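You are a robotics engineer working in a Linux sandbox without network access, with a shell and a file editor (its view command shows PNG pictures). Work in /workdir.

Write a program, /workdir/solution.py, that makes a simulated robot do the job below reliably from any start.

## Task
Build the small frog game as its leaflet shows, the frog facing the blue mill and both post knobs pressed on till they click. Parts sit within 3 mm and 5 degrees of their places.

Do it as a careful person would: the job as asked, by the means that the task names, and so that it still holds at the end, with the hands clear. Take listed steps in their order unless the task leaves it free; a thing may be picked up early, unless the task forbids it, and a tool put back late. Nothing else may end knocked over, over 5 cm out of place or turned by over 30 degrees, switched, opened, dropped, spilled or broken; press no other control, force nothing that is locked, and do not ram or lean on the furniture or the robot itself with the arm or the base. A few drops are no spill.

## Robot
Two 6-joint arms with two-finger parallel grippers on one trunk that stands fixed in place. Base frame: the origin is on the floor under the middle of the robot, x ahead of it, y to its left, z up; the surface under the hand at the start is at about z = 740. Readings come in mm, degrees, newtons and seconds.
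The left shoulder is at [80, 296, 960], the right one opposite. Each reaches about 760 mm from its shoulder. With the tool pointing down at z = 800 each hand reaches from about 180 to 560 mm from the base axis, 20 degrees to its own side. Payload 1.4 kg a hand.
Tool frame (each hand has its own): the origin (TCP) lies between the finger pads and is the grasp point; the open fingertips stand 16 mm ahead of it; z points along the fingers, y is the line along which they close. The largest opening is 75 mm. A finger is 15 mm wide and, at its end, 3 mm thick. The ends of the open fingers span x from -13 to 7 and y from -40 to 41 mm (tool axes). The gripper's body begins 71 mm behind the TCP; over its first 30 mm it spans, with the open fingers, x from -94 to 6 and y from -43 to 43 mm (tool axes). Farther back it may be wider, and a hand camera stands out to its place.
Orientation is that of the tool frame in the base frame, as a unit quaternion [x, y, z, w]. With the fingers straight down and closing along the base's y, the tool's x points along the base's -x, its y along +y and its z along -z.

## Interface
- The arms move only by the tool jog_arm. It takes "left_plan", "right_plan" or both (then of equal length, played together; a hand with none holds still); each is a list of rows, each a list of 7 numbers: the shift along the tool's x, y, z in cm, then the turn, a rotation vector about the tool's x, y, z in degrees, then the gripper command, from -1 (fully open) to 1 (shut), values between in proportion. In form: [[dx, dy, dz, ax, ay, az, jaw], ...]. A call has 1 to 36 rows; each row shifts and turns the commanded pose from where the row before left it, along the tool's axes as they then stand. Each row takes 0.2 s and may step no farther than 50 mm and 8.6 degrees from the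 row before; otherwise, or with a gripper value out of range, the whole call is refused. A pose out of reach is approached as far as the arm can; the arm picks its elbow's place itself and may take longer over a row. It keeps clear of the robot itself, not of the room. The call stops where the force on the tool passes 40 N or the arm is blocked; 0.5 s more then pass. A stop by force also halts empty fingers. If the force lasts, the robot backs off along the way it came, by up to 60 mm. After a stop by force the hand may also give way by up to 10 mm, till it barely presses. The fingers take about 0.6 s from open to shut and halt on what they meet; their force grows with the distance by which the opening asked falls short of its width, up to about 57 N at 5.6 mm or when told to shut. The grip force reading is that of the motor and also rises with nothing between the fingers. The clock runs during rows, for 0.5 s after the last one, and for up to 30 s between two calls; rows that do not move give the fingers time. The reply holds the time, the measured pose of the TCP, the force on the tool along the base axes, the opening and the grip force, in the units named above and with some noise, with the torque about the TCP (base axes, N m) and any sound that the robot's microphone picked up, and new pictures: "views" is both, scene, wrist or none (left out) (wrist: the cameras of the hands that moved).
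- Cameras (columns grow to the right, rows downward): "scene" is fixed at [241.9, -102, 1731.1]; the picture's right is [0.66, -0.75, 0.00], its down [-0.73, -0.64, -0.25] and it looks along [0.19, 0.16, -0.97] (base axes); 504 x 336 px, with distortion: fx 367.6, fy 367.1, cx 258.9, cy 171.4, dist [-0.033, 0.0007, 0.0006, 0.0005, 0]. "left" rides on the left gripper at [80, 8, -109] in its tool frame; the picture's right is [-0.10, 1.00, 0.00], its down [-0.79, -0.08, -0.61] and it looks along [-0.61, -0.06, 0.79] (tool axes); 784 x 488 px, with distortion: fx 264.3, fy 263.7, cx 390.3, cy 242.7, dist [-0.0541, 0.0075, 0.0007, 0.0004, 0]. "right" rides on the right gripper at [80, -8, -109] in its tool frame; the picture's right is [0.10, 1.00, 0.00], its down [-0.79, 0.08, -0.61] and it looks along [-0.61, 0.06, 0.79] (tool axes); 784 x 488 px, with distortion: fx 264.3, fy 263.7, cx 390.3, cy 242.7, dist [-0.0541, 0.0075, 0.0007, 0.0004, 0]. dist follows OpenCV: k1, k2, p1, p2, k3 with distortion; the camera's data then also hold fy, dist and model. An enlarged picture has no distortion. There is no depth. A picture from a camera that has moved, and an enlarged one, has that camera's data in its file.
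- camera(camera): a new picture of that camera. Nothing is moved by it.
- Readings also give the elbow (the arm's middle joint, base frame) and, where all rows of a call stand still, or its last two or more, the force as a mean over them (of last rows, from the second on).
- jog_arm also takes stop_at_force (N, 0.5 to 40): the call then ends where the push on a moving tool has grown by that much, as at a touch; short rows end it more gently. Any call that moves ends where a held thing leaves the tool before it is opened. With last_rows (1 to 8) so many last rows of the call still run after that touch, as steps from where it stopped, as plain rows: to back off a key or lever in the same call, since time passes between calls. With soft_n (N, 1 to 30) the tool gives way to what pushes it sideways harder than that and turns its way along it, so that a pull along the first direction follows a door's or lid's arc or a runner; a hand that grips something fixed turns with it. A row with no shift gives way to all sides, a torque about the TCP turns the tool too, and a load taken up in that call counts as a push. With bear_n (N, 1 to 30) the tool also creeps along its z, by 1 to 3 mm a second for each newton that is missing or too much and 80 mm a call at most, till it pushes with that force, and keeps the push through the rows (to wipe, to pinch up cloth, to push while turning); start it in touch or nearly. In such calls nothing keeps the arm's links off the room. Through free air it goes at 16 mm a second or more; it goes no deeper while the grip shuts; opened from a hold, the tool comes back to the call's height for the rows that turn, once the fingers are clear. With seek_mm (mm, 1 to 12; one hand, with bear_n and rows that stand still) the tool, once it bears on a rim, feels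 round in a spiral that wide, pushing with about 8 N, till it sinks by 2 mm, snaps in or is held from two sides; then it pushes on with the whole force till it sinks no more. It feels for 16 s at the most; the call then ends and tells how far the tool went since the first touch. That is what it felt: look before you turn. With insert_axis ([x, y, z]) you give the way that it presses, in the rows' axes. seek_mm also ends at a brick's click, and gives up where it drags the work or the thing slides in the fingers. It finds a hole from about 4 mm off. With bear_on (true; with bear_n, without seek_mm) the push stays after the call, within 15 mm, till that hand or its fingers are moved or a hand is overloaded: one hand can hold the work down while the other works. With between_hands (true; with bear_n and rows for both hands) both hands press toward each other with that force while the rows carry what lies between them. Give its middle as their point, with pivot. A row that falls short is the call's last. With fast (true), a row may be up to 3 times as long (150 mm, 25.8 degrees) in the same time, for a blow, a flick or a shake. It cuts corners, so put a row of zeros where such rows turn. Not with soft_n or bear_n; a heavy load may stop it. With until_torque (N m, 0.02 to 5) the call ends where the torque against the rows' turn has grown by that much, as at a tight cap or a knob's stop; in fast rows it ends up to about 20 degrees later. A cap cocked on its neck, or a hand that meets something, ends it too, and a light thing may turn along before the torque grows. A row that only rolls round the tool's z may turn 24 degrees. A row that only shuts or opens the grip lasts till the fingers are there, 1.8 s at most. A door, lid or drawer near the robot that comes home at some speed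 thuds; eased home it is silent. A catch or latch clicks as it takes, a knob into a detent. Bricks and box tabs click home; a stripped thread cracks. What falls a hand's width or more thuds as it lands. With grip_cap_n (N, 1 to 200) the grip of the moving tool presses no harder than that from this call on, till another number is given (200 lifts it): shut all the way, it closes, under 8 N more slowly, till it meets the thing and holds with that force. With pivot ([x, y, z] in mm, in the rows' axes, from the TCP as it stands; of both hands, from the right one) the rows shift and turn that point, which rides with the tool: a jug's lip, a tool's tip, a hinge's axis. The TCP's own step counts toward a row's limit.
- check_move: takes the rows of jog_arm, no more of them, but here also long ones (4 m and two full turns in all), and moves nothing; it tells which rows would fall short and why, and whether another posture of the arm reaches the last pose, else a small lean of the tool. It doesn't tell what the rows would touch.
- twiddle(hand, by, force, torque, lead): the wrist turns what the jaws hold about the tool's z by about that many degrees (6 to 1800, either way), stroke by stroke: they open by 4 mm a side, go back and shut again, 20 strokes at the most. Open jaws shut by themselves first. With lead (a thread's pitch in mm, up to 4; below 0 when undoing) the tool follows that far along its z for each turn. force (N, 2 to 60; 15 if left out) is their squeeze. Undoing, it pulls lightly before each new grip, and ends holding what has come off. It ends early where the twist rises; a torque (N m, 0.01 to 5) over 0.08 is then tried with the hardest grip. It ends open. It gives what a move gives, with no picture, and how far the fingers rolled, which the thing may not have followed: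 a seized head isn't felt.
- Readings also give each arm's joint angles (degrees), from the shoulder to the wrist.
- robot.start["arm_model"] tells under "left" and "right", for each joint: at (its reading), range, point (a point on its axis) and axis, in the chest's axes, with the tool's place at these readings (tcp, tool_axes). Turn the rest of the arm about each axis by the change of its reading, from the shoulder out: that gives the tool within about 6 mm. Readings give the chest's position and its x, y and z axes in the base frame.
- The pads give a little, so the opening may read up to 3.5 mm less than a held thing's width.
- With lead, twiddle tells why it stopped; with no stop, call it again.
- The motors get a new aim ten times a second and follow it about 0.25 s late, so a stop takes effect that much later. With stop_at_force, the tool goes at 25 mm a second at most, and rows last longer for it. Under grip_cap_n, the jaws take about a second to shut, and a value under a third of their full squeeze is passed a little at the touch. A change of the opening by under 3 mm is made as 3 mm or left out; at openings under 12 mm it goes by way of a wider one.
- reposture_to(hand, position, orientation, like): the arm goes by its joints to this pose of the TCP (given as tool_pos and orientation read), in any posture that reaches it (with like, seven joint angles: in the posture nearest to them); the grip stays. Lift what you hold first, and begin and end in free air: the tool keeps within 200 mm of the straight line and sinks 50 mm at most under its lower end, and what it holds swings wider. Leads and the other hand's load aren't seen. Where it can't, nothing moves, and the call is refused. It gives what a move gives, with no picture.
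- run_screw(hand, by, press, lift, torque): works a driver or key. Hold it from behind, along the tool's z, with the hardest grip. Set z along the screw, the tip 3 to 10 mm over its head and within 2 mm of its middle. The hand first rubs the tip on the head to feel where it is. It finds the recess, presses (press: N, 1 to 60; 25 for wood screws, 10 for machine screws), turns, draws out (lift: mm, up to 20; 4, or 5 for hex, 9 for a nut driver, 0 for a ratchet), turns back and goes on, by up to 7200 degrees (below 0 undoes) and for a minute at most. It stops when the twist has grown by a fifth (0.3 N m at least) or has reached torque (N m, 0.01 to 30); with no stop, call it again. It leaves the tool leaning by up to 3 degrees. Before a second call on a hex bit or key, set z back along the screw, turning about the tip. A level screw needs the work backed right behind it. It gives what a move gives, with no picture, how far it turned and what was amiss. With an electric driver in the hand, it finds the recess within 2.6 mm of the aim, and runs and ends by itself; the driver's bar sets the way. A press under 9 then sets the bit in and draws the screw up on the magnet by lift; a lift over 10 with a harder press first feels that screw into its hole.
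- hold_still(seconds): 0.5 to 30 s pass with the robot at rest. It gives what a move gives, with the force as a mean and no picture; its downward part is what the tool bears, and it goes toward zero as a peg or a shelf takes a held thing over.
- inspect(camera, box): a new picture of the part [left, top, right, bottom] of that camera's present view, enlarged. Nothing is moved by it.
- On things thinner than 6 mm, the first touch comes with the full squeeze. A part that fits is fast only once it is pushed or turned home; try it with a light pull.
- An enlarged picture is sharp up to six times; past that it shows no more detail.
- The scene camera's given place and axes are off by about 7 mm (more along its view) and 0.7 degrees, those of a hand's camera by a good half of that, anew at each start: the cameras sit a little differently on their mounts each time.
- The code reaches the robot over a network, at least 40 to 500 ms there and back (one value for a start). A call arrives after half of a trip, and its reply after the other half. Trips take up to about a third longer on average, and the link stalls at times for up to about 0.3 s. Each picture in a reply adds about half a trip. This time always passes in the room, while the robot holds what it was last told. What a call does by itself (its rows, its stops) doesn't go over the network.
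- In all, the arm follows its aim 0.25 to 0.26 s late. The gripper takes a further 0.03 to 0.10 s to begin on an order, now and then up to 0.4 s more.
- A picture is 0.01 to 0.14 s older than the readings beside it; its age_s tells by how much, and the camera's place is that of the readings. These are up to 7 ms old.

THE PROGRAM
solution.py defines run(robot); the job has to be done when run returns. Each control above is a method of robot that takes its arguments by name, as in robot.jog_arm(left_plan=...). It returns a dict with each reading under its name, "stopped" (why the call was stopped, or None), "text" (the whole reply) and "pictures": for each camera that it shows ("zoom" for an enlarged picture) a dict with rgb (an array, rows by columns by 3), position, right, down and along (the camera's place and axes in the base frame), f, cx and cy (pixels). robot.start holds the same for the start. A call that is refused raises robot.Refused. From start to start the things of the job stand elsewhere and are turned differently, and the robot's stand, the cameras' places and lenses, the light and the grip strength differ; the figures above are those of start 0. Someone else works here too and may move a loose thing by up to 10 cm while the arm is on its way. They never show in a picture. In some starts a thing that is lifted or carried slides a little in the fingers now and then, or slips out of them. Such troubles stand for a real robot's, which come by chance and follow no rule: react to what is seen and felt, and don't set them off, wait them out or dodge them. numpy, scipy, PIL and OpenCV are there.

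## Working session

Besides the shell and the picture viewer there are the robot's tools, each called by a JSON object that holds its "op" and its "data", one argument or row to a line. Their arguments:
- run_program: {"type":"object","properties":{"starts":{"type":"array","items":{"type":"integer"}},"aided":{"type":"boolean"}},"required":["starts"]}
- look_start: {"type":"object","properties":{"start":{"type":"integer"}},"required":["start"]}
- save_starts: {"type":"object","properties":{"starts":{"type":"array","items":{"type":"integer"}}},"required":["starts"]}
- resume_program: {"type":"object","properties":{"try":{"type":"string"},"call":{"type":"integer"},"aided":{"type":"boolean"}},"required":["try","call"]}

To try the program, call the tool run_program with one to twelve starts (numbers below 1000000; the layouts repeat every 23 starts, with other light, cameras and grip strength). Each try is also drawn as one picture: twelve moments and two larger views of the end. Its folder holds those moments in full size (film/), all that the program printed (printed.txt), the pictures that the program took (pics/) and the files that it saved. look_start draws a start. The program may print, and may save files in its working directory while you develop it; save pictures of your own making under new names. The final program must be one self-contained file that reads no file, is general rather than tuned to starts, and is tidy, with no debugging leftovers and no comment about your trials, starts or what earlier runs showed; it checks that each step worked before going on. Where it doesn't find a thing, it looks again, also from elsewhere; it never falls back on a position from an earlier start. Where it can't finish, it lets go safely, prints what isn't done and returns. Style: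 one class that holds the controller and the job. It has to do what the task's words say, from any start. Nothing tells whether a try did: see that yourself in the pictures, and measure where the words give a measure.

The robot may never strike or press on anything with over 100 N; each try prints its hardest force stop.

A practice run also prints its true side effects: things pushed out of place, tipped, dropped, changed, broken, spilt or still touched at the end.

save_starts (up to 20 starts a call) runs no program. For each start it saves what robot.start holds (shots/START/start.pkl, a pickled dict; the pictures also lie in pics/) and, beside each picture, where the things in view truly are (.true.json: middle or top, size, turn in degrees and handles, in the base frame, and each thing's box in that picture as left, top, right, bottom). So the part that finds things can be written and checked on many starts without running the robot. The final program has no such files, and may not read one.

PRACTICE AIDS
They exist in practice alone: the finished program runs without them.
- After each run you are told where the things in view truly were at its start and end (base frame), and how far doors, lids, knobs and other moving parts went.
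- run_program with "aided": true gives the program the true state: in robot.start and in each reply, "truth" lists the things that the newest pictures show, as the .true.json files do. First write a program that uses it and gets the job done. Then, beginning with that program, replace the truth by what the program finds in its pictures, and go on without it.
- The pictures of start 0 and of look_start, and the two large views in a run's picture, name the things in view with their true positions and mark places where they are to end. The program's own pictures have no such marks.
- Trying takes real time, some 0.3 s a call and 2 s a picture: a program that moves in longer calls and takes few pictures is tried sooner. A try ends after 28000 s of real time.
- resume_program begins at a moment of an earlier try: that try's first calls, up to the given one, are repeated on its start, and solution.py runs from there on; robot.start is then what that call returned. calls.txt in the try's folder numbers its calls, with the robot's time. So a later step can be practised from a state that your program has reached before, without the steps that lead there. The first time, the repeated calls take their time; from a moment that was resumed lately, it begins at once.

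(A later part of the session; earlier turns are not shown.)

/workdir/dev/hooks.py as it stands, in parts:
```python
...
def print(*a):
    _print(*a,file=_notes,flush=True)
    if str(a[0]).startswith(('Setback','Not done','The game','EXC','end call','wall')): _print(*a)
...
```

```bash
cd /workdir && cat dev/lib.py dev/hooks.py dev/t48.py dev/t60.py
```

```text
import sys,glob,pickle,json,time,os
os.chdir('/workdir'); sys.path.insert(0,'/workdir')
for f in sorted(glob.glob('src/*.py')):
    if not os.path.basename(f)[0]>'g': exec(compile(open(f).read(),f,'exec'))
if glob.glob('src/h*.py'): exec(compile('\n\n'.join(open(f).read() for f in sorted(glob.glob('src/[g-z]*.py'))),'robot','exec'))
np.set_printoptions(precision=2, suppress=True, linewidth=190)
def overlay(view,items,hand=[]):
    im=np.clip(view.rgb*SHADE,0,255).astype(np.uint8).copy()
    for m,at in items:
        l=visible_outline(view,m,at,[(a,b) for a,b in items if b is not at]+hand,1500); u=project(view,l.points)
        for (x,y),k in zip(u,l.kind): cv2.circle(im,(int(x*16),int(y*16)),8,[(0,255,255),(255,255,255),(255,128,255)][k],-1,cv2.LINE_AA,4)
    return im
def tiles(ims,cols,size,name='pics/b.png'):
    ims=[cv2.resize(np.uint8(np.clip(i,0,255)),size,interpolation=cv2.INTER_AREA) for i in ims]
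    while len(ims)%cols: ims.append(ims[0]*0)
    cv2.imwrite(name,np.vstack([np.hstack(ims[k:k+cols]) for k in range(0,len(ims),cols)])[...,::-1])
def load_survey(path):
    D=pickle.load(open(path+'/survey.pkl','rb')); st=pickle.load(open(path+'/log.pkl','rb'))[0]; bal={}
    for h in HANDS: bal[h]=grey_balance(make_view(st['pictures'][h]),pose(st[h+'_tool_pos'],Rotation.from_quat(st[h+'_orientation']).as_matrix()))
    def un(d):
        v=Record(**d); v.rgb=make_view(dict(st['pictures']['left'],rgb=d['rgb']),bal[d['arm']]).rgb; v.hand=[(gripper(75),inverse(d['mount']))]; v.free=1-sheet(v,*v.hand[0],3); return v
    D['views']=[un(d) for d in D['views']]; D['zooms']=[(k,un(d)) for k,d in D['zooms']]; D['start']=st; return D
PAL=np.array([(0,255,0),(255,0,0),(255,255,0),(0,0,255),(255,255,255),(110,60,20)])
def unpack(d):
    v=Record(**{'wobble':2.0,**d}); v.other_hand=[(gripper(g_),t_) for g_,t_ in d.get('oh',[])]; v.rgb=make_view(dict(rgb=d['raw'] if d['raw'].ndim==3 else cv2.imdecode(d['raw'],1)[...,::-1],right=X,down=Y,along=Z,f=1,cx=0,cy=0,position=0*Z),d['balance']).rgb
    v.hand=[(gripper(round(d['gap'])),inverse(d['mount']))]; v.free=1-sheet(v,*v.hand[0],3); return v
def rundir(run): return f'runs/{run}' if os.path.isdir(f'runs/{run}') else glob.glob(f'runs/{run}*')[0]
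@functools.lru_cache(2)
def shots(run):
    out=[]
    for f in sorted(glob.glob(rundir(run)+'/shots*.pkl')):
        f=open(f,'rb')
        while f.peek(1):
            d=pickle.load(f); out+=d if isinstance(d,list) else [d]
    return out
def log(run): return pickle.load(open(rundir(run)+'/log.pkl','rb'))
def drawn(d,things=None,label=True):
    v=unpack(d); im=overlay(v,[(KIT[k],inverse(v.camera)@p) for k,p in (d['things'] if things is None else things)],v.hand)
    if label: cv2.putText(im,str(d['call']),(8,40),0,1.3,(255,255,255),3)
    return im
def replay(run,upto=99):
    st,L=log(run); S=shots(run); g=FrogGame(Record(start=st)); V=[]
    for d in [d for d in S if d['dist'] is not None][2:upto]:
        v=unpack(d); a=v.arm=g.arms[d['arm']]; a.view=v
        if not any(w.arm is a for w in V): a.mount=d['mount']
        v.camera=g.camera(a,v.joints); V.append(v); yield g,v
def desc(p): return '(%.1f %.1f %.1f y%.1f t%.1f)'%(*p[:3,3],np.degrees(np.arctan2(p[1,0],p[0,0])),np.degrees(np.arccos(np.clip(p[2,2],-1,1))))
def state(run,call=None):
    d=rundir(run); f=sorted(glob.glob(d+'/state_*.pkl')); f=f[-1] if call is None else d+'/state_%03d.pkl'%call
    g=FrogGame(Record(start=log(run)[0])); D=pickle.load(open(f,'rb'))
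    for h,a in D.pop('arms').items(): vars(g.arms[h]).update(a)
    g.things=[Record(model=KIT[t['kind']],**t) for t in D.pop('things')]; g.base=[t for t in g.things if t.kind=='base'][0]
    for h,i in D.pop('holds',{}).items(): g.arms[h].held=g.things[i]
    vars(g).update(D)
    for a in g.arms.values(): a.lookouts=np.zeros((0,6)) if a.lookouts is None else a.lookouts
    return g
def shot(run,call):
    d=[d for d in shots(run) if d['call']==call][0]; v=unpack(d); v.things=d['things']; return v
def thing_in(v,kind,k=None):
    c=[i for i,(kk,p) in enumerate(v.things) if kk==kind]
    i=c[k] if k is not None else min(c,key=lambda i:norm(project(v,carry(inverse(v.camera)@v.things[i][1],KIT[kind].middle))-v.size/2))
    return v.things[i][1],(v,v.camera,[(m,v.camera@a) for m,a in v.hand]+[(KIT[kk],p) for j,(kk,p) in enumerate(v.things) if j!=i])
def crop(v,kind,at,size=480,draw=True,r=1.0):
    m=KIT[kind]; a=inverse(v.camera)@at; im=overlay(v,[(m,a)] if draw else [],v.hand); u=project(v,carry(a,m.corners)); c=(u.min(0)+u.max(0))/2; h=(u.max(0)-u.min(0)).max()/2*r+12
    s=size/2/h; return cv2.warpAffine(im,np.array([[s,0,size/2-s*c[0]],[0,s,size/2-s*c[1]]]),(size,size),flags=cv2.INTER_CUBIC)

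def moves(run,a,b):
    st,L=log(run); prev={}
    for i,(n,k,o,aim) in enumerate(L):
        for h in HANDS:
            if h+'_tool_pos' in o and (h+'_plan' in k or k.get('hand')==h):
                rd=pose(o[h+'_tool_pos'],Rotation.from_quat(o[h+'_orientation']).as_matrix()); j=joints_for(h,rd)
                if a<=i+1<=b: print(i+1,h[0],len(k.get(h+'_plan',[])),j,'d',j-prev.get(h,j),'aim-',joints_for(h,aim[h])-j,o[h+'_ft_force'],o['stopped'] or '')
                prev[h]=j
import pickle, time, os, traceback
np.set_printoptions(precision=1,suppress=True,linewidth=200,legacy='1.25')
T0=time.time()
_print=print; _notes=open('notes.txt','w')
def print(*a):
    _print(*a,file=_notes,flush=True)
    if str(a[0]).startswith(('Setback','Not done','The game','EXC','end call','wall')): _print(*a)
_mv=make_view
def make_view(p,b=np.ones(3)):
    v=_mv(p,b); v.raw=cv2.imencode('.jpg',np.uint8(p['rgb'])[...,::-1],[cv2.IMWRITE_JPEG_QUALITY,90,cv2.IMWRITE_JPEG_SAMPLING_FACTOR,cv2.IMWRITE_JPEG_SAMPLING_FACTOR_444])[1]; return v
def pack(v): return {**{k:x for k,x in vars(v).items() if k not in('like','arm','hand','other_hand','rgb','free')},'oh':[(round(v.arm.other.gap),v.other_hand[0][1])],'arm':v.arm.name,'balance':v.arm.balance,'mount':inverse(v.hand[0][1]),'gap':v.gap}
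class Logged:
    def __init__(s,r): s.r=r; s.start=r.start; s.Refused=r.Refused; s.log=[]; s.g=None
    def __getattr__(s,name):
        def call(**k):
            out=getattr(s.r,name)(**k); s.log.append((name,k,{a:b for a,b in out.items() if a!='pictures'},s.g and {h:a.aim for h,a in s.g.arms.items()})); return out
        return call
def describe(p): return '(%.0f %.0f %.0f y%.0f t%.0f)'%(*p[:3,3],np.degrees(np.arctan2(p[1,0],p[0,0])),np.degrees(np.arccos(np.clip(p[2,2],-1,1))))
class Dev(FrogGame):
    shots=[]
    def view_of(s,arm,picture):
        v=FrogGame.view_of(s,arm,picture); v.gap=arm.gap
        pickle.dump(dict(pack(v),call=len(s.robot.log),things=[(t.kind,t.pose) for t in s.things],held=arm.held and arm.held.kind),open('shots%d.pkl'%(len(s.robot.log)//250),'ab')); del v.raw; return v
    def save(s):
        d={k:v for k,v in vars(s).items() if k not in('robot','reply','sightings','arms','things','base') and not callable(v)}
        d['things']=[{k:v for k,v in vars(t).items() if k!='model'} for t in s.things]
        d['arms']={h:{k:v for k,v in vars(a).items() if k not in('other','view','held')} for h,a in s.arms.items()}
        d['holds']={h:[t is a.held for t in s.things].index(True) for h,a in s.arms.items() if a.held}
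        pickle.dump(d,open('state_%03d.pkl'%len(s.robot.log),'wb'))
    def load(s,path,see=True):
        d=pickle.load(open(path,'rb'))
        for h,a in d.pop('arms').items(): vars(s.arms[h]).update(a)
        s.things=[Record(model=KIT[t['kind']],**t) for t in d.pop('things')]; s.base=[t for t in s.things if t.kind=='base'][0]
        for h,i in d.pop('holds',{}).items(): s.arms[h].held=s.things[i]
        vars(s).update(d)
        if see:
            for a in s.arms.values(): s.see(a)
    def pick(s,m):
        s.save(); T=m.start@m.grip.pose
        print('== call %d t=%.0f cpu=%.0f PICK %s %s w%.0f d%.0f sq%d c%.1f tilt %.0f from %s to %s'%(len(s.robot.log),s.reply['clock'],time.process_time(),m.thing.kind,m.arm.name,m.grip.width,m.grip.depth,m.grip.square,m.cost,np.degrees(np.arccos(-T[2,2])),describe(m.start),m.seat if m.seat is not None else describe(m.goal)))
        FrogGame.pick(s,m)
    def put(s,*a,**k):
        s.save(); print('  -- put, call',len(s.robot.log)); FrogGame.put(s,*a,**k)
    def search(s,*a):
        s.save(); print('  -- search, call',len(s.robot.log)); FrogGame.search(s,*a)
    def pull_base(s,*a):
        s.save(); print('== PULL call',len(s.robot.log),a); FrogGame.pull_base(s,*a)
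    def attempt(s,*a):
        ok=FrogGame.attempt(s,*a)
        if not ok: print('   (call %d)'%len(s.robot.log))
        return ok
    def take_stock(s,views):
        print('survey',len(views),len(s.sightings),round(s.misfit),s.base_moves,s.reply['clock']); FrogGame.take_stock(s,views); print('stock',' '.join(t.kind+describe(t.pose@pose(t.model.middle)) for t in s.things),'missing',s.missing()); s.save()
def dev_run(robot,job):
    L=Logged(robot); resume='arm_model' not in robot.start or 'scene' not in robot.start.get('pictures',{})
    if resume: L.start=pickle.load(open('/workdir/runs/%s/log.pkl'%RESUME[0],'rb'))[0]; L.log=[('',{},{},None)]*RESUME[1]
    g=L.g=Dev(L); g.resumed=resume
    if resume: g.load('/workdir/runs/%s/state_%03d.pkl'%RESUME); g.resumed=True
    try: job(g)
    except Exception as e: print("EXC",repr(e),[(f.name,f.lineno) for f in traceback.extract_tb(e.__traceback__)][2:])
    finally:
        print('end call %d t=%.0f cpu=%.0f'%(len(L.log),g.reply.get('clock',0),time.process_time()))
        print('wall %.0f mem %d'%(time.time()-T0,__import__('resource').getrusage(0).ru_maxrss//1024))
        pickle.dump((L.start,L.log),open('log.pkl','wb'))
exec(open('dev/t21.py').read().split("if __name")[0])
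def why(g,th,n=7,askew=False):
    print('---',th.kind,desc(th.pose@pose(th.model.middle)))
    gr=grips_of(th.kind,askew); T=((th.pose@th.model.same)[:,None]@gr.pose).reshape(-1,4,4); W=np.tile(gr.width,len(th.model.same)); D=np.tile(gr.depth,len(th.model.same)); out=[]
    for h in HANDS:
        a=g.arms[h]; J=g.joints(a,T); lw=np.array([leeway(h,g.joints(a,t)) for t in (T,raised(T,30),T@BACK)]); ok=np.flatnonzero(lw[0]>-3)
        for k in ok[::len(ok)//400+1]:
            r=g.hand_room(T[k:k+1],opening_for(W[k]),g.others(th))[0]; out.append((min(lw[:,k].min()-1,r),h,k,J[k],lw[:,k],r))
    for s,h,k,j,lw,r in sorted(out,key=lambda o:-o[0])[:n]:
        print(h,'w%d d%d'%(W[k],D[k]),j.round(),lw.round(1),'room %.1f'%r,[(t.kind,round(float(x),1)) for t in g.others(th) for x in g.hand_room(T[k:k+1],opening_for(W[k]),[t]) if x<min(3,g.hand_room(T[k:k+1],opening_for(W[k]),[])[0]-.01)])
if __name__=='__main__':
    g=world(7); g.things=[t for t in g.things if t.kind!='bridge']; why(g,g.loose('rail')[0])
    g=world(16); why(g,g.loose('bridge')[0]); why(g,g.loose('bridge')[1],2)
    g=world(22); why(g,g.loose('bridge')[0],4); why(g,g.loose('bridge')[1],4)
    for st in (11,18):
        g=world(st); g.move_base(pose(-(42 if st==11 else 90)*X)@g.base.pose); why(g,g.loose('sun')[0],4); print(g.takes(g.loose('sun')[0],g.others(g.loose('sun')[0])).take.min(0))
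exec(open('dev/lib.py').read())
for run in sys.argv[1:]:
  S=shots(run); out=[]
  for i,d in enumerate(S):
    if d['held'] and 'board' in d['held'] and not S[i-1]['held']:
        v=shot(run,d['call']); T=[Record(kind=k,model=KIT[k],pose=p) for k,p in v.things]; tool=v.camera@v.hand[0][1]
        H=[t for t in T if t.kind=='board holder'][0]
        if norm(H.pose[:2,3]-tool[:2,3])>110: continue
        rest=[t for t in T if t is H or 'board' in t.kind and gap_between(t,H)<3]
        sc=[sum((lambda r:r.score*r.share)(fit(t.model,raised(t.pose,h),[(v,v.camera,[(m,v.camera@a) for m,a in v.hand]+[(o.model,raised(o.pose,h*any(o is r for r in rest))) for o in T if o is not t])],7,(5,5))) for t in rest) for h in (0,24)]
        out.append('%d:%d/%d'%(len(rest),*sc))
  print(run,*out)
```

```bash
cd /workdir && cat src/g_robot.py src/h_map.py
```

```text
# ---------------------------------------------------------------- the controller and the job

FRICTION = np.array([0.19, 0.65, 0.48, 0.32, 0.29, 0.24])   # degrees by which a moving joint trails its aim
PARKED = {"left": np.array([12.0, -12, 100, 80, 0, 0]), "right": np.array([-12.0, -12, 100, 80, 0, 0])}
HOVER = 5.0         # mm over its first touch at which a part is lined up
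STANDING = np.diag(np.array([6, 6, 4.5, 2, 2, 4]) ** -2.0)   # how well the pose of a part on the map is known
MOVED = 14.0        # mm by which the base has to seem off its place to count as moved
MOST_PULL = 100.0   # mm by which the base may be drawn nearer
REGRIP = 4.0        # what putting a part down and taking it anew costs in a plan


class Trouble(Exception):
    """A step did not work."""


class FrogGame:
    """Drives the two arms, keeps a map of the table and builds the game."""

    def __init__(self, robot):
        self.robot = robot
        self.random = np.random.default_rng(0)
        self.things = []
        self.base = None
        self.bare = None
        self.lost_at = np.array([400.0, 0.0, TABLE])
        self.clicked = False
        self.pressed = set()
        self.setbacks = 0
        self.pulled = 0.0
        self.sightings = []
        self.arms = {hand: Record(name=hand, errors=np.zeros(18), bias=np.zeros(6), sense=np.zeros(6), adrift=True,
                                  jaw=-1.0, held=None, grip=None, width=0.0, lookouts=np.zeros((0, 6))) for hand in HANDS}
        self.note(robot.start)
        for arm in self.arms.values():
            view = make_view(robot.start["pictures"][arm.name])
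            arm.other = self.arms[HANDS[arm.name == "left"]]
            arm.aim, arm.balance = arm.read, grey_balance(view, arm.read)
            arm.told_mount = arm.mount = inverse(arm.read) @ view.camera

    # ------------------------------------------------------------ moving

    def note(self, reply):
        """Takes the readings of a reply."""
        self.reply = reply
        for hand, arm in self.arms.items():
            if hand + "_tool_pos" in reply:
                arm.gap, arm.force, arm.angles = (reply[hand + name] for name in ("_finger_gap", "_ft_force", "_joint angles"))
                self.follow(arm, pose(reply[hand + "_tool_pos"], Rotation.from_quat(reply[hand + "_orientation"]).as_matrix()))

    def follow(self, arm, read):
        """Takes a reading of the tool's pose."""
        arm.read, arm.joints = read, joints_for(arm.name, read) - arm.sense * PLAY
        if arm.held:
            arm.held.pose = self.tool(arm) @ arm.grip

    def tool(self, arm, joints=None):
        """The tool's true pose."""
        return true_tool(arm.name, arm.errors, arm.joints if joints is None else joints)

    def joints(self, arm, tools):
        """The joint readings for the poses; a pose that is a little too far is drawn toward the shoulder."""
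        joints = readings_for(arm.name, arm.errors, tools)
        inward = unit(SHOULDER[arm.name] - carry(tools, -LINKS[5]))
        for mm in (1, 2.5, 5, 8):
            short = ~(joints[..., 2:3] > LOWEST[2])
            if short.any():
                joints = np.where(short, readings_for(arm.name, arm.errors, pose(mm * inward) @ tools), joints)
        return joints

    def check_reach(self, arm, joints):
        if leeway(arm.name, joints).min() < -2:
            raise Trouble("the %s arm does not reach" % arm.name)

    def play(self, arm, path, **options):
        """Leads the joints through the path, a row a step, aiming ahead by their friction. Tells whether it ran to its end."""
        turned_at, aims = arm.joints, []
        for joints in path:
            moving = np.abs(joints - turned_at) > 0.1
            arm.sense = np.where(moving, np.sign(joints - turned_at), arm.sense)
            turned_at = np.where(moving, joints, turned_at)
            aims.append(tool_at(arm.name, joints + arm.bias + arm.sense * (FRICTION + PLAY)))
        return self.aim_at(arm, aims, **options)

    def aim_at(self, arm, aims, **options):
        """Leads the robot's aim through these poses. Tells whether it ran to its end."""
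        rows = []
        for aim in aims:
            count = int(max(np.array(apart(arm.aim, aim)) / (48, 8.3))) + 1
            for goal in between(arm.aim, aim, np.arange(1, count + 1) / count):
                step, arm.aim = inverse(arm.aim) @ goal, goal
                rows.append([*(step[:3, 3] / 10).tolist(), *turn_of(step).tolist(), arm.jaw])
        for first in range(0, len(rows), 36):
            if not self.jog(arm, rows[first:first + 36], **options):
                return False
        return True

    def jog(self, arm, rows, **options):
        self.note(self.robot.jog_arm(**{arm.name + "_plan": rows}, **options))
        self.clicked |= any(sound in str(self.reply.get("heard")) for sound in ("snap", "click"))
        if self.reply["stopped"] or "out of reach" in self.reply["text"]:
            arm.aim, arm.adrift, arm.sense = arm.read, True, np.zeros(6)
            if arm.held and "left the tool" in self.reply["text"]:
                self.lose(arm.held, "has slipped out of the fingers")
            return False
        return True

    def anchor(self, arm):
        """After a stop the robot's aim is not known exactly: sets it anew, to where the arm stands."""
        if arm.adrift:
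            try:
                aim = arm.read
                self.note(self.robot.reposture_to(hand=arm.name, position=aim[:3, 3].tolist(), like=list(arm.angles),
                                                  orientation=Rotation.from_matrix(aim[:3, :3]).as_quat().tolist()))
                arm.aim, arm.adrift, arm.sense = aim, False, np.zeros(6)
            except self.robot.Refused:
                pass

    def learn_bias(self, arm, wanted, rate):
        arm.bias = np.clip(arm.bias + rate * (wanted - arm.joints), -1.5, 1.5)

    def set_gap(self, arm, gap):
        arm.jaw = float(np.clip(1 - 2 * gap / WIDEST, -1, 1))
        self.jog(arm, [[0, 0, 0, 0, 0, 0, arm.jaw]] * 2)

    # ------------------------------------------------------------ keeping clear

    def others(self, *things):
        return [other for other in self.things if all(other is not thing for thing in things)]

    def room(self, balls, things, beyond=16.0):
        """The least room between each set of balls (..., n, 4) and the things, the table and the trunk, up to beyond."""
        columns = np.ascontiguousarray(balls.reshape(-1, 4).T)
        x, y, z, radii = columns
        to_trunk = np.hypot(np.maximum(x - TRUNK[0, 0], 0), np.maximum(z - TRUNK[0, 2], 0))
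        room = np.minimum(np.minimum(z - TABLE, to_trunk), beyond + radii)
        lows, highs = columns[:3] - (radii + beyond), columns[:3] + (radii + beyond)
        lowest, highest = lows.min(1), highs.max(1)
        for thing in things:
            corners = carry(thing.pose, thing.model.corners)
            low, high = corners.min(0), corners.max(0)
            if (low < highest).all() and (high > lowest).all():
                near = np.flatnonzero(lows[2] < high[2])
                for k in range(2):
                    near = near[(lows[k, near] < high[k]) & (highs[k, near] > low[k])]
                room[near] = np.minimum(room[near], distance_to(thing.model, carry(inverse(thing.pose), columns[:3, near].T)))
        return (room - radii).reshape(balls.shape[:-1]).min(-1)

    def hand_room(self, tools, gap, things, beyond=16.0):
        """The least room round the hand at each of many poses."""
        return np.concatenate([self.room(hand_at(tools[k:k + 150], gap), things, beyond) for k in range(0, len(tools), 150)])

    def room_on(self, arm, joints, gap=None):
        """The least room round the arm and its load at each of these postures, also while the fingers go to that gap."""
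        load = carry(arm.grip, arm.held.model.skin[::2]) if arm.held else None
        gaps = [arm.gap] if gap is None else np.linspace(arm.gap, gap, 3)
        balls = np.concatenate([hand_at(self.tool(arm, joints), between_fingers, load) for between_fingers in gaps], -2)
        return np.minimum(self.room(balls, self.others(arm.held)), room_between({arm.name: joints, arm.other.name: arm.other.joints}))

    def steps(self, arm, corners, length):
        """Postures along straight joint moves through the corners, so many mm (or a sixth as many degrees) apart."""
        fine = np.vstack([np.linspace(a, b, 40)[:-1] for a, b in zip(corners, corners[1:])] + [corners[-1]])
        tools = tool_at(arm.name, fine)
        far, angle = apart(tools[:-1], tools[1:])
        way = np.r_[0, np.cumsum(np.maximum(far, 6 * angle) + 1e-6)]
        marks = np.linspace(0, way[-1], int(way[-1] / length) + 2)
        return np.stack([np.interp(marks, way, column) for column in fine.T], 1), marks

    def route(self, arm, goal):
        """Corners of a short joint path to the goal that keeps clear of everything."""
        start = arm.joints
        ends = np.minimum(self.room_on(arm, np.array([start, goal])), 14) - 1.5

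        def clear(corners):
            path, marks = self.steps(arm, corners, 9)
            needed = np.minimum(14, np.minimum(ends[0] + 0.12 * marks, ends[1] + 0.12 * (marks[-1] - marks)))
            return (leeway(arm.name, path) > min(0, *leeway(arm.name, path[[0, -1]])) - 0.5).all() and all(
                (self.room_on(arm, path[k::4]) >= needed[k::4]).all() for k in range(min(4, len(path))))

        def above(joints, height):
            risen = self.joints(arm, raised(self.tool(arm, joints), height))
            return risen if leeway(arm.name, risen) > 0 else joints + height * np.array([0, -0.2, 0.12, 0.04, 0, 0])

        heights = sorted(itertools.product((0, 30, 70, 120, 180), repeat=2), key=sum)
        options = [[start, above(start, a), above(goal, b), goal] for a, b in heights]
        for _ in range(150):
            a, b = self.random.uniform(10, 180, 2)
            wander = self.random.normal(size=(2, 6)) * (5, 4, 4, 5, 8, 10)
            options.append([start, above(start, a) + wander[0] * a / 120, above(goal, b) + wander[1] * b / 120, goal])
        for corners in options:
            if clear(corners):
                return corners
        return None

    def travel(self, arm, goal):
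        """Takes the arm to these joint readings through free air."""
        self.check_reach(arm, goal)
        self.anchor(arm)
        if room_between({arm.name: goal, arm.other.name: arm.other.joints}) < 25 and goal is not PARKED[arm.name]:
            self.park(arm.other)
        corners = self.route(arm, goal)
        if corners is None:
            if goal is PARKED[arm.name] or not self.park(arm.other):
                raise Trouble("no clear way for the %s arm" % arm.name)
            return self.travel(arm, goal)
        path, _ = self.steps(arm, corners, 30 if arm.held else 40)
        path = np.vstack([path[:1] + (path[1] - path[0]) / 3, path[1:-1], path[-1:] + (path[-2] - path[-1]) / 4, path[-1:]])
        if not self.play(arm, path):
            raise Trouble("the %s arm was stopped on its way" % arm.name)
        self.learn_bias(arm, goal, 0.25)

    def park(self, arm):
        """Takes the arm out of the way; tells whether it had to move."""
        away = np.abs(arm.joints - PARKED[arm.name]).max() > 5
        if away:
            self.travel(arm, PARKED[arm.name])
        return away

    def glide(self, arm, goals, step=7.0, **options):
        """Takes the tool through the poses in straight lines, so many mm a row. Tells whether it was not stopped."""
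        self.anchor(arm)
        tools = [self.tool(arm)]
        for goal in goals:
            count = int(max(np.array(apart(tools[-1], goal)) / (step, 2.5))) + 1
            tools += list(between(tools[-1], goal, np.arange(1, count + 1) / count))
        path = self.joints(arm, np.array(tools[1:]))
        self.check_reach(arm, path)
        return self.play(arm, path, **options)

    def home_in(self, arm, goal, way, points, tolerance):
        """Brings the tool to the pose along the way, again and again till the points, in its frame, are in line with their places."""
        for attempt in range(4):
            if not self.glide(arm, [moved(goal, np.r_[-7 * way, 0, 0, 0]), goal], 5):
                raise Trouble("the %s hand was stopped" % arm.name)
            self.learn_bias(arm, self.joints(arm, goal), 0.6)
            misses = carry(self.tool(arm), points) - carry(goal, points)
            if norm(np.cross(misses, way)).max() < tolerance * (1 + attempt / 4) and np.abs(misses @ way).max() < 3:
                return

    def nudge(self, arm, step, focus, wiggle):
        """Shifts and turns the aim by the step, about a point of the tool, and then leads it round a level circle that wide."""
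        path = self.joints(arm, moved(self.tool(arm) @ pose(focus), [0 * step, step]) @ pose(-focus))
        self.check_reach(arm, path[1:])
        reads, motors = tool_at(arm.name, path), joints_for(arm.name, arm.read)
        circle = [(*point, 0) for point in ring(wiggle, 8) if wiggle] + [0 * Z]
        self.aim_at(arm, pose(circle) @ reads[1] @ inverse(reads[0]) @ arm.aim)
        arm.sense = np.clip(arm.sense + (joints_for(arm.name, arm.read) - motors) / np.maximum(PLAY, 0.1), -1, 1)
        self.follow(arm, arm.read)

    def relax(self, arm):
        """Takes the arm's aim back to where it stands, so that it presses on nothing."""
        self.anchor(arm)
        arm.sense = np.zeros(6)
        self.play(arm, np.array([arm.joints]))

    # ------------------------------------------------------------ looking

    def view_of(self, arm, picture):
        view = make_view(picture, arm.balance)
        self.follow(arm, view.camera @ inverse(arm.told_mount))
        view.arm, view.joints, view.camera = arm, arm.joints, self.camera(arm, arm.joints)
        view.hand = [(gripper(round(arm.gap)), inverse(self.mount(arm)))]
        view.other_hand = [(gripper(round(arm.other.gap)), self.tool(arm.other))]
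        view.free = 1 - sheet(view, *view.hand[0], 3)
        return view

    def mount(self, arm, errors=None):
        return arm.mount @ moved(np.eye(4), (arm.errors if errors is None else errors)[12:])

    def camera(self, arm, joints, errors=None):
        """The camera's true pose."""
        errors = arm.errors if errors is None else errors
        return true_tool(arm.name, errors, joints) @ self.mount(arm, errors)

    def see(self, arm):
        arm.view = self.view_of(arm, self.robot.camera(camera=arm.name)["pictures"][arm.name])
        return arm.view

    def zoom(self, arm, point, radius):
        """An enlarged picture of a ball round the point."""
        inside = carry(inverse(self.camera(arm, arm.joints)), point)
        wide = arm.view
        half = np.clip(radius * wide.focal[0] * norm(inside) / max(inside[2], 30) ** 2, 41, 240) * wide.size / wide.size[1]
        middle = np.clip(project(wide, inside), half, wide.size - half)
        box = [int(value) for value in (*(middle - half), *(middle + half))]
< truncated lines 285-348 >
            if thing.seat is not None:
                thing.pose = at @ inverse(self.base.pose) @ thing.pose
        self.base.pose = at

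    def add(self, kind, at):
        self.things.append(Record(kind=kind, model=KIT[kind], pose=at, seat=None))
        return self.things[-1]

    def built(self, views):
        """One model of the base and the parts that sit firmly on it, and the sights of it in these views."""
        parts = [thing for thing in self.things if thing.seat is not None and thing.kind not in ("frog", "mill")]
        return assembly(tuple(sorted((part.kind, part.seat) for part in parts))), [self.sight(view, self.base, *parts) for view in views]

    def find_base(self, view):
        """The base's pose as this view has it, or None."""
        model, sights = self.built([view])
        for known in (True, False) if self.base else (False,):
            starts = [self.base.pose] if known else standing_poses(KIT["base"], [view], [], 4)
            best = max((fit(model, guess, sights, 20, (20, 2 if known else 20)) for at in starts
                        for guess in (at, shifted_to_match(view, model, at, 30))), key=lambda result: result.score * result.share)
            expected = self.base and apart(best.pose, self.base.pose)[0] < MOVED
            if best.points > (70 if expected else 150) and best.share > (0.25 if expected else 0.36):
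                return fit(model, best.pose, sights, 4, (20, 3), 1500).pose
        return None

    def lookouts(self, arm):
        """Postures high over the table from which the camera looks down."""
        while len(arm.lookouts) < 2400:
            joints = self.random.uniform((-65, -15, 16, 5, -45, -110), (65, 72, 125, 96, 45, 110), (5000, 6))
            tools = tool_at(arm.name, joints)
            points = carry(tools, [(0, 62, -68), (0, -62, -68), (-94, 62, -68), (-94, -62, -68), (0, 41, 16), (0, -41, 16), (95, 0, -110)])
            lowest = points[..., 2].min(1)
            good = (lowest > TABLE + 185) & (lowest < TABLE + 290) & (tools[:, 2, 2] < -0.65)
            good &= (points[..., 0].min(1) > 150) & (points[..., 0].max(1) < 650) & (np.abs(points[..., 1]).max(1) < 480)
            arm.lookouts = np.vstack([arm.lookouts, joints[good & (leeway(arm.name, joints) > 3)]])
        return arm.lookouts

    def seen_from(self, arm, joints, points):
        """How well each point shows from each posture, from 0 to 1, and the directions in which it is seen."""
        cameras = self.camera(arm, joints)
        inside = carry(inverse(cameras), points)
        pixels = project(arm.view, inside)
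        free = sample(cv2.erode(arm.view.free, np.ones((25, 25), np.uint8)), pixels) * within(arm.view, pixels, 35) * (inside[..., 2] > 80)
        ways = unit(points - cameras[:, None, :3, 3])
        return free * ramp(norm(inside), 560, 300) * ramp(-ways[..., 2], 0.45, 0.8), ways

    def tour(self, points, times, most=8, arms=None, elbow=180):
        """Moves from lookout to lookout till each point has been seen so many times, from different sides.

        At each it yields the arm and how well each point shows from there. The elbow is bent by so many degrees at most.
        """
        lacking, earlier = np.full(len(points), float(times)), []
        for _ in range(most):
            best = None
            for arm in arms or self.arms.values():
                joints = self.lookouts(arm)[self.lookouts(arm)[:, 2] < elbow]
                quality, ways = self.seen_from(arm, joints, points)
                gains = np.minimum(quality, lacking)
                for old_quality, old_ways in earlier:
                    gains *= 1 - np.minimum(2 * old_quality, 0.9) * ramp((ways * old_ways).sum(-1), 0.85, 0.97)
                whim = self.random.uniform(0, min(self.setbacks, 3) / 10, len(joints))
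                gains = gains.sum(1) * (1 - 0.002 * np.abs(joints - arm.joints).max(1) - whim)
                for k in np.argsort(-gains)[:25]:
                    eye = self.camera(arm, joints[k])[:3, 3]
                    shown = ~np.any([hidden(t.model, carry(inverse(t.pose), eye), carry(inverse(t.pose), points))
                                     for t in self.things if t.model.radius > 80 and t.pose[2, 2] > 0.9] + [quality[k] == 0], 0)
                    gain = gains[k] * (quality[k] * lacking * shown).sum() / max((quality[k] * lacking).sum(), 1e-6)
                    if best is None or gain > best[0]:
                        best = gain, arm, joints[k], quality[k] * shown, ways[k].copy()
            gain, arm, joints, quality, ways = best
            if gain < 0.15:
                return
            self.travel(arm, joints)
            useful = quality * (lacking > 0.1)
            lacking = np.maximum(lacking - np.minimum(2 * quality, 1), 0)
            earlier.append((quality, ways))
            yield arm, useful

    def survey(self):
        """Calibrates both arms on the base and returns wide views of the whole table."""
        views = []
        grid = table_grid(50).reshape(-1, 3)
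        for arm in self.arms.values():
            self.travel(arm, PARKED[arm.name] + (0, 10, -10, -15, 0, 0))
            self.calibrate_mount(arm)
        for arm in self.arms.values():
            self.park(arm.other)
            side = grid[(grid[:, 0] > 180) & (grid[:, 0] < 720) & (np.abs(grid[:, 1] - SHOULDER[arm.name][1] * 0.6) < 290)]
            for _ in self.tour(side, 3, most=6, arms=[arm]):
                views.append(self.see(arm))
                self.calibrate(views[-1])
            if self.base is None:
                continue
            corners = carry(self.base.pose, [(x, y, DECK + 35) for x in (-70, 70) for y in (-70, 50)])
            for count, elbow in ((6, 180), (8, 28)):
                lacking = max(count - sum(s.hand == arm.name for s in self.sightings), 2)
                for _ in self.tour(corners, lacking, lacking, [arm], elbow):
                    views.append(self.see(arm))
                    self.calibrate(views[-1])
        if self.base is None:
            raise Trouble("the base is not in sight")
        for view in views:
            view.camera = self.camera(view.arm, view.joints)
        return views
    # ------------------------------------------------------------ the map of the table

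    def loose(self, *kinds):
        """The parts, of these kinds or of any, that are not in their places."""
        return [thing for thing in self.things if thing.kind in (kinds or ORDER) and thing.seat is None]

    def missing(self):
        """The kinds of the parts that are not on the map, each as often as it is lacking."""
        return [kind for k, kind in enumerate(ORDER) if ORDER[:k + 1].count(kind) > sum(t.kind == kind for t in self.things)]

    def lose(self, thing, how):
        """Takes a part off the map, to be looked for round its last place."""
        self.things, self.lost_at = self.others(thing), carry(thing.pose, thing.model.middle)
        for arm in self.arms.values():
            arm.held = None if arm.held is thing else arm.held
        raise Trouble("the %s %s" % (thing.kind, how))

    def find_standing(self, model, views):
        """The pose in which the views show a large thing standing on the table, or None."""
        sights = [self.sight(view) for view in views]
        starts = standing_poses(model, views, [(self.base.model, self.base.pose)], 3)
        best = max((fit(model, start, sights, 10, count=300) for start in starts), key=lambda result: result.share * result.score)
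        return levelled(best.pose) if best.share > 0.28 else None

    def find_boards(self, views):
        """Finds the boards' holder and what stands in each of its slots."""
        holder = self.find_standing(BOARDS, views)
        if holder is not None:
            boards = [self.add(kind, holder @ slot) for slot, kind in zip(SLOTS, ("side board", "side board", "back board"))]
            self.add("board holder", holder)
            for board in boards:
                sights = [self.sight(view, board) for view in views]
                results = [fit(board.model, board.pose @ half, sights, 4, (2, 1), 300) for half in HALF_TURN]
                board.pose = max(results, key=lambda result: result.score).pose

    def spots_of(self, kinds, views):
        """Where the views show the colours of these parts, on the table or on the base: the likeliest places first."""
        def over_base(points):
            return (np.abs(carry(inverse(self.base.pose), points)[..., :2]) < self.base.model.high[:2]).all(-1)

        spots = []
        for colour in sorted({KIT[kind].colour_of for kind in kinds}):
            covers = [(t.model, t.pose) for t in self.things if t.model.colour_of == colour or t.model.high[2] > 60]
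            alike = [(shape([p]), t.pose) for t in self.things for p in t.model.pieces if p.colour == colour or t is self.base and p.colour == WOOD]
            found = colour_spots(views, colour, covers, 0, lambda points: ~over_base(points))
            found += [(point, 0.6 * strength) for point, strength in colour_spots(views, colour, alike, DECK, over_base)]
            found = [(point, strength * ramp(min(norm(point - at) for at in SHOULDER.values()), 760, 660)
                      * ramp(norm(point - self.base.pose[:3, 3]), 620, 380)) for point, strength in found]
            found.sort(key=lambda spot: -spot[1])
            wanted = sum(KIT[kind].colour_of == colour for kind in kinds)
            spots += [Record(colour=colour, point=point, rank=k - wanted, views=[]) for k, (point, strength) in enumerate(found) if strength > 0.12]
        seats = [(KIT[kind].colour_of, carry(self.base.pose @ KIT[kind].seats[k], KIT[kind].middle)) for kind in set(kinds) for k in self.free_seats(kind)]
        return spots + [Record(colour=colour, point=point, rank=-1, views=[]) for colour, point in seats if norm(point - self.lost_at) < 30]

    def find_parts(self, views):
        """Looks closely at the spots where the views may show the missing parts, and maps those that it recognises."""
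        spots = self.spots_of(self.missing(), views)
        for ranks in (range(-9, 0), range(0, 2), range(2, 5)):
            sizes = {KIT[kind].colour_of: max(44, 1.1 * KIT[kind].radius) for kind in sorted(self.missing(), key=lambda kind: KIT[kind].radius)}
            batch = [spot for spot in spots if spot.rank in ranks and spot.colour in sizes]
            if not batch:
                continue
            for arm, quality in self.tour(np.array([spot.point for spot in batch]), 2):
                for spot in itertools.compress(batch, quality > 0.15):
                    spot.views.append(self.zoom(arm, spot.point, sizes[spot.colour] + 4))
            results = []
            for spot in batch:
                sights = [self.sight(view) for view in spot.views[-3:]]
                covers = [(t.model, t.pose) for t in self.things if t.model.colour_of == spot.colour]
                blobs = [blob for blob in (blob_at(sight, spot.colour, spot.point, sizes[spot.colour], covers) for sight in sights) if blob.mask.any()]
                kinds = [kind for kind in dict.fromkeys(ORDER) if KIT[kind].colour_of == spot.colour and KIT[kind].radius < sizes[spot.colour]]
                if blobs:
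                    results.append(max(((recognise(KIT[kind], spot.point, blobs, sights, self.things), kind) for kind in kinds), key=lambda pair: pair[0].merit))
            for result, kind in sorted(results, key=lambda pair: -pair[0].merit):
                middle = carry(result.pose, KIT[kind].middle)
                print("spot", kind, round(result.merit, 2), middle.round())  # DEV
                if kind in self.missing() and result.merit > (0.4 - 0.03 * self.setbacks if kind == "knob" else 0.22) and all(
                        norm(middle - carry(t.pose, t.model.middle)) > 15 for t in self.things if t.kind == kind):
                    self.claim_seat(self.add(kind, settled(KIT[kind], result.pose)))

    def claim_seat(self, thing):
        """Counts a part that was found in one of its places as seated; a knob has to have clicked there."""
        for k in self.free_seats(thing.kind):
            for at in self.base.pose @ thing.model.seats[k] @ thing.model.same:
                if in_place(thing.kind, thing.pose, at) and (thing.kind != "knob" or k in self.pressed):
                    thing.pose, thing.seat = at, k
                    return

    def take_stock(self, views):
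        """Maps the holders and all parts, and the bare table between them."""
        self.find_boards(views)
        for kind in ("rail", "peg holder"):
            at = self.find_standing(KIT[kind], views)
            if at is not None:
                self.add(kind, at)
        self.find_parts(views)
        self.bare = bare_table(views, self.things)

    def search(self, near):
        """Looks anew for the missing parts: round the point, then all over the table."""
        grid = table_grid(45).reshape(-1, 3)
        grid = grid[(grid[:, 0] > 180) & (grid[:, 0] < 700) & (np.abs(grid[:, 1]) < 450)]
        for points, most in ((grid[norm(grid[:, :2] - near[:2]) < 150], 4), (grid, 9)):
            views = [self.see(arm) for arm, _ in self.tour(points, 3, most=most)]
            self.check_map(views)
            self.find_parts(views)
            if not self.missing():
                return

    def check_map(self, views):
        """Follows the base and the holders if they have been moved, and forgets the parts that are no longer in their places."""
        if not any(self.base_in(view) is not None for view in sorted(views, key=self.base_shows, reverse=True)[:3]):
            return
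        for thing in list(self.things):
            sights = [self.sight(view, thing) for view in views]
            if thing is self.base or thing.seat is not None or thing.kind == "board holder" or any(arm.held is thing for arm in self.arms.values()):
                continue
            result = fit(thing.model, thing.pose, sights, 5, (3, 3), 300)
            if result.points > 60 and result.share < 0.2:
                self.things = self.others(thing)
                at = self.find_standing(thing.model, views) if hasattr(thing.model, "slices") else None
                if at is not None:
                    self.add(thing.kind, at)

    def base_shows(self, view):
        """How many points of the base's outline the view should show."""
        return len(visible_outline(view, self.base.model, inverse(view.camera) @ self.base.pose, view.hand, 200).points)

    def base_in(self, view):
        """The base's pose as this view has it, or None. The map follows it if it has been moved."""
        at = self.find_base(view)
        if at is not None and max(np.array(apart(self.base.pose, levelled(at))) / (MOVED, 3)) > 1:
            print("base moved", offset(self.base.pose, at))  # DEV
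            self.move_base(levelled(at))
        return at
```

```bash
cd /workdir && export OMP_NUM_THREADS=1 && ls runs/039_start57 runs/039_start57/film | head -70 | tr '\n' ' ' && grep -E "^==|Setback|stock|search" runs/039_start57/notes.txt | cut -c1-420 | head -30; cat dev/sh.py
```

```text
runs/039_start57: calls.txt film film.png log.pkl notes.txt pics printed.txt shots0.pkl shots1.pkl solution.py state_073.pkl state_086.pkl state_106.pkl state_122.pkl state_135.pkl state_149.pkl state_162.pkl state_187.pkl state_201.pkl state_215.pkl state_229.pkl state_242.pkl state_257.pkl state_271.pkl state_308.pkl state_322.pkl state_336.pkl state_353.pkl state_359.pkl  runs/039_start57/film: 00_0s.png 01_46s.png 02_73s.png 03_127s.png 04_205s.png 05_317s.png 06_397s.png 07_581s.png 08_844s.png 09_1128s.png 10_1252s.png 11_1411s.png stock base(494 10 818 y-91 t0) side board(544 187 784 y-2 t0) side board(546 225 784 y-2 t0) back board(547 263 794 y178 t0) board holder(546 226 754 y-2 t0) rail(361 12 746 y87 t0) peg holder(452 -170 752 y-91 t0) bridge(418 -263 760 y-83 t0) mill(635 -102 753 y-66 t90) knob(312 -30 753 y-1 t0) sun(575 -146 752 y-173 t93) bridge(303 -128 760 y-74 t0) knob(461 333 753 y7 t0) frog(490 -242 766 y14 t0) missing []
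== call 73 t=232 cpu=140 PICK frog right w38 d4 sq1 c1.3 tilt 24 from (489 -236 740 y14 t0) to 0
== call 106 t=324 cpu=169 PICK mill right w37 d12 sq0 c11.8 tilt 56 from (635 -102 740 y-66 t0) to (364 208 740 y-76 t0)
Setback: the mill was not between the fingers as it should be
  -- search, call 122
== call 135 t=413 cpu=196 PICK rail left w24 d12 sq1 c9.8 tilt 0 from (361 12 740 y-93 t0) to (324 208 740 y-94 t0)
== PULL call 162 (28,)
== call 187 t=518 cpu=227 PICK mill right w37 d9 sq0 c10.3 tilt 30 from (639 -101 740 y-80 t0) to (332 -252 740 y-8 t0)
Setback: the mill was not between the fingers as it should be
  -- search, call 201
== call 215 t=610 cpu=263 PICK mill right w37 d9 sq0 c10.6 tilt 28 from (650 -97 740 y-88 t0) to (336 -260 740 y12 t0)
Setback: the mill was not between the fingers as it should be
  -- search, call 229
== call 242 t=703 cpu=297 PICK mill right w37 d9 sq0 c10.9 tilt 35 from (655 -92 740 y-79 t0) to (344 -256 740 y-15 t0)
Setback: the mill was not between the fingers as it should be
  -- search, call 257
Setback: the sun cannot be got at as it seems to lie
  -- search, call 271
== call 308 t=935 cpu=402 PICK mill right w37 d12 sq0 c10.7 tilt 43 from (663 -88 740 y-91 t0) to (332 -260 740 y-31 t0)
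Setback: the mill was not between the fingers as it should be
  -- search, call 322
== call 336 t=1036 cpu=443 PICK mill right w37 d9 sq0 c11.5 tilt 44 from (673 -86 740 y-96 t0) to (520 -260 740 y163 t0)
Setback: the mill has slipped out of the fingers
  -- search, call 359
Setback: not found: mill, bridge, knob
# usage: sh.py run call call ... [-r raw]
exec(open('/workdir/dev/lib.py').read())
run=sys.argv[1]; S=shots(run); raw='-r' in sys.argv; A=[a for a in sys.argv[2:] if a!='-r']
if not A: print([(d['call'],'z' if d['dist'] is None else 'w',d['arm'][0],(d['held'] or '')[:4]) for d in S if d['call']>55]); sys.exit()
ims=[]
for c in A:
    d=[d for d in S if d['call']==int(c)][0]; ims.append(drawn(d,[] if raw else None))
tiles(ims,2 if len(ims)<=4 else 3,(784,488) if len(ims)<=4 else (640,398))
```

```bash
cd /workdir && export OMP_NUM_THREADS=1 && python3 - <<'E'
import cv2,glob,numpy as np
fs=sorted(glob.glob('runs/039_start57/film/*.png'))
ims=[cv2.imread(f) for f in fs]; print(ims[0].shape)
sel=[0,4,5,6,7,8]
t=[cv2.resize(ims[k],(640,480)) for k in sel]
for k,i in zip(sel,t): cv2.putText(i,fs[k][-12:],(8,30),0,1,(0,0,255),2)
cv2.imwrite('pics/b.png',np.vstack([np.hstack(t[:3]),np.hstack(t[3:])]))
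E
python3 dev/sh.py 039_start57 | cut -c1-1500
```

```text
(400, 640, 3)
[(56, 'z', 'r', ''), (57, 'z', 'r', ''), (58, 'z', 'r', ''), (59, 'z', 'r', ''), (61, 'z', 'r', ''), (62, 'z', 'r', ''), (63, 'z', 'r', ''), (64, 'z', 'r', ''), (65, 'z', 'r', ''), (66, 'z', 'r', ''), (68, 'z', 'l', ''), (69, 'z', 'l', ''), (71, 'z', 'l', ''), (73, 'z', 'l', ''), (77, 'w', 'r', ''), (78, 'z', 'r', ''), (80, 'z', 'r', ''), (82, 'z', 'r', ''), (86, 'z', 'r', 'frog'), (88, 'w', 'r', 'frog'), (89, 'z', 'r', 'frog'), (91, 'w', 'r', 'frog'), (92, 'z', 'r', 'frog'), (96, 'w', 'r', 'frog'), (97, 'z', 'r', 'frog'), (105, 'w', 'r', ''), (106, 'z', 'r', ''), (109, 'w', 'r', ''), (110, 'z', 'r', ''), (112, 'z', 'r', ''), (115, 'z', 'r', ''), (124, 'w', 'r', ''), (126, 'w', 'r', ''), (128, 'w', 'l', ''), (131, 'w', 'r', ''), (133, 'z', 'r', ''), (135, 'z', 'r', ''), (139, 'w', 'l', ''), (141, 'w', 'l', ''), (149, 'w', 'l', 'rail'), (152, 'w', 'l', 'rail'), (154, 'w', 'l', 'rail'), (162, 'w', 'l', ''), (165, 'w', 'l', ''), (167, 'w', 'l', ''), (187, 'w', 'l', ''), (191, 'w', 'r', ''), (192, 'z', 'r', ''), (194, 'z', 'r', ''), (196, 'z', 'r', ''), (203, 'w', 'r', ''), (205, 'w', 'r', ''), (207, 'w', 'l', ''), (210, 'w', 'r', ''), (212, 'z', 'r', ''), (215, 'z', 'l', ''), (219, 'w', 'r', ''), (220, 'z', 'r', ''), (222, 'z', 'r', ''), (224, 'z', 'r', ''), (231, 'w', 'r', ''), (233, 'w', 'r', ''), (235, 'w', 'l', ''), (237, 'w', 'r', ''), (240, 'z', 'r', ''), (242, 'z', 'r', ''), (246, 'w', 'r', ''), (247, 'z', 'r', ''), (249, 'z', 'r', ''), (253, 'z', 'r', ''), (259, 'w', 'r'
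```

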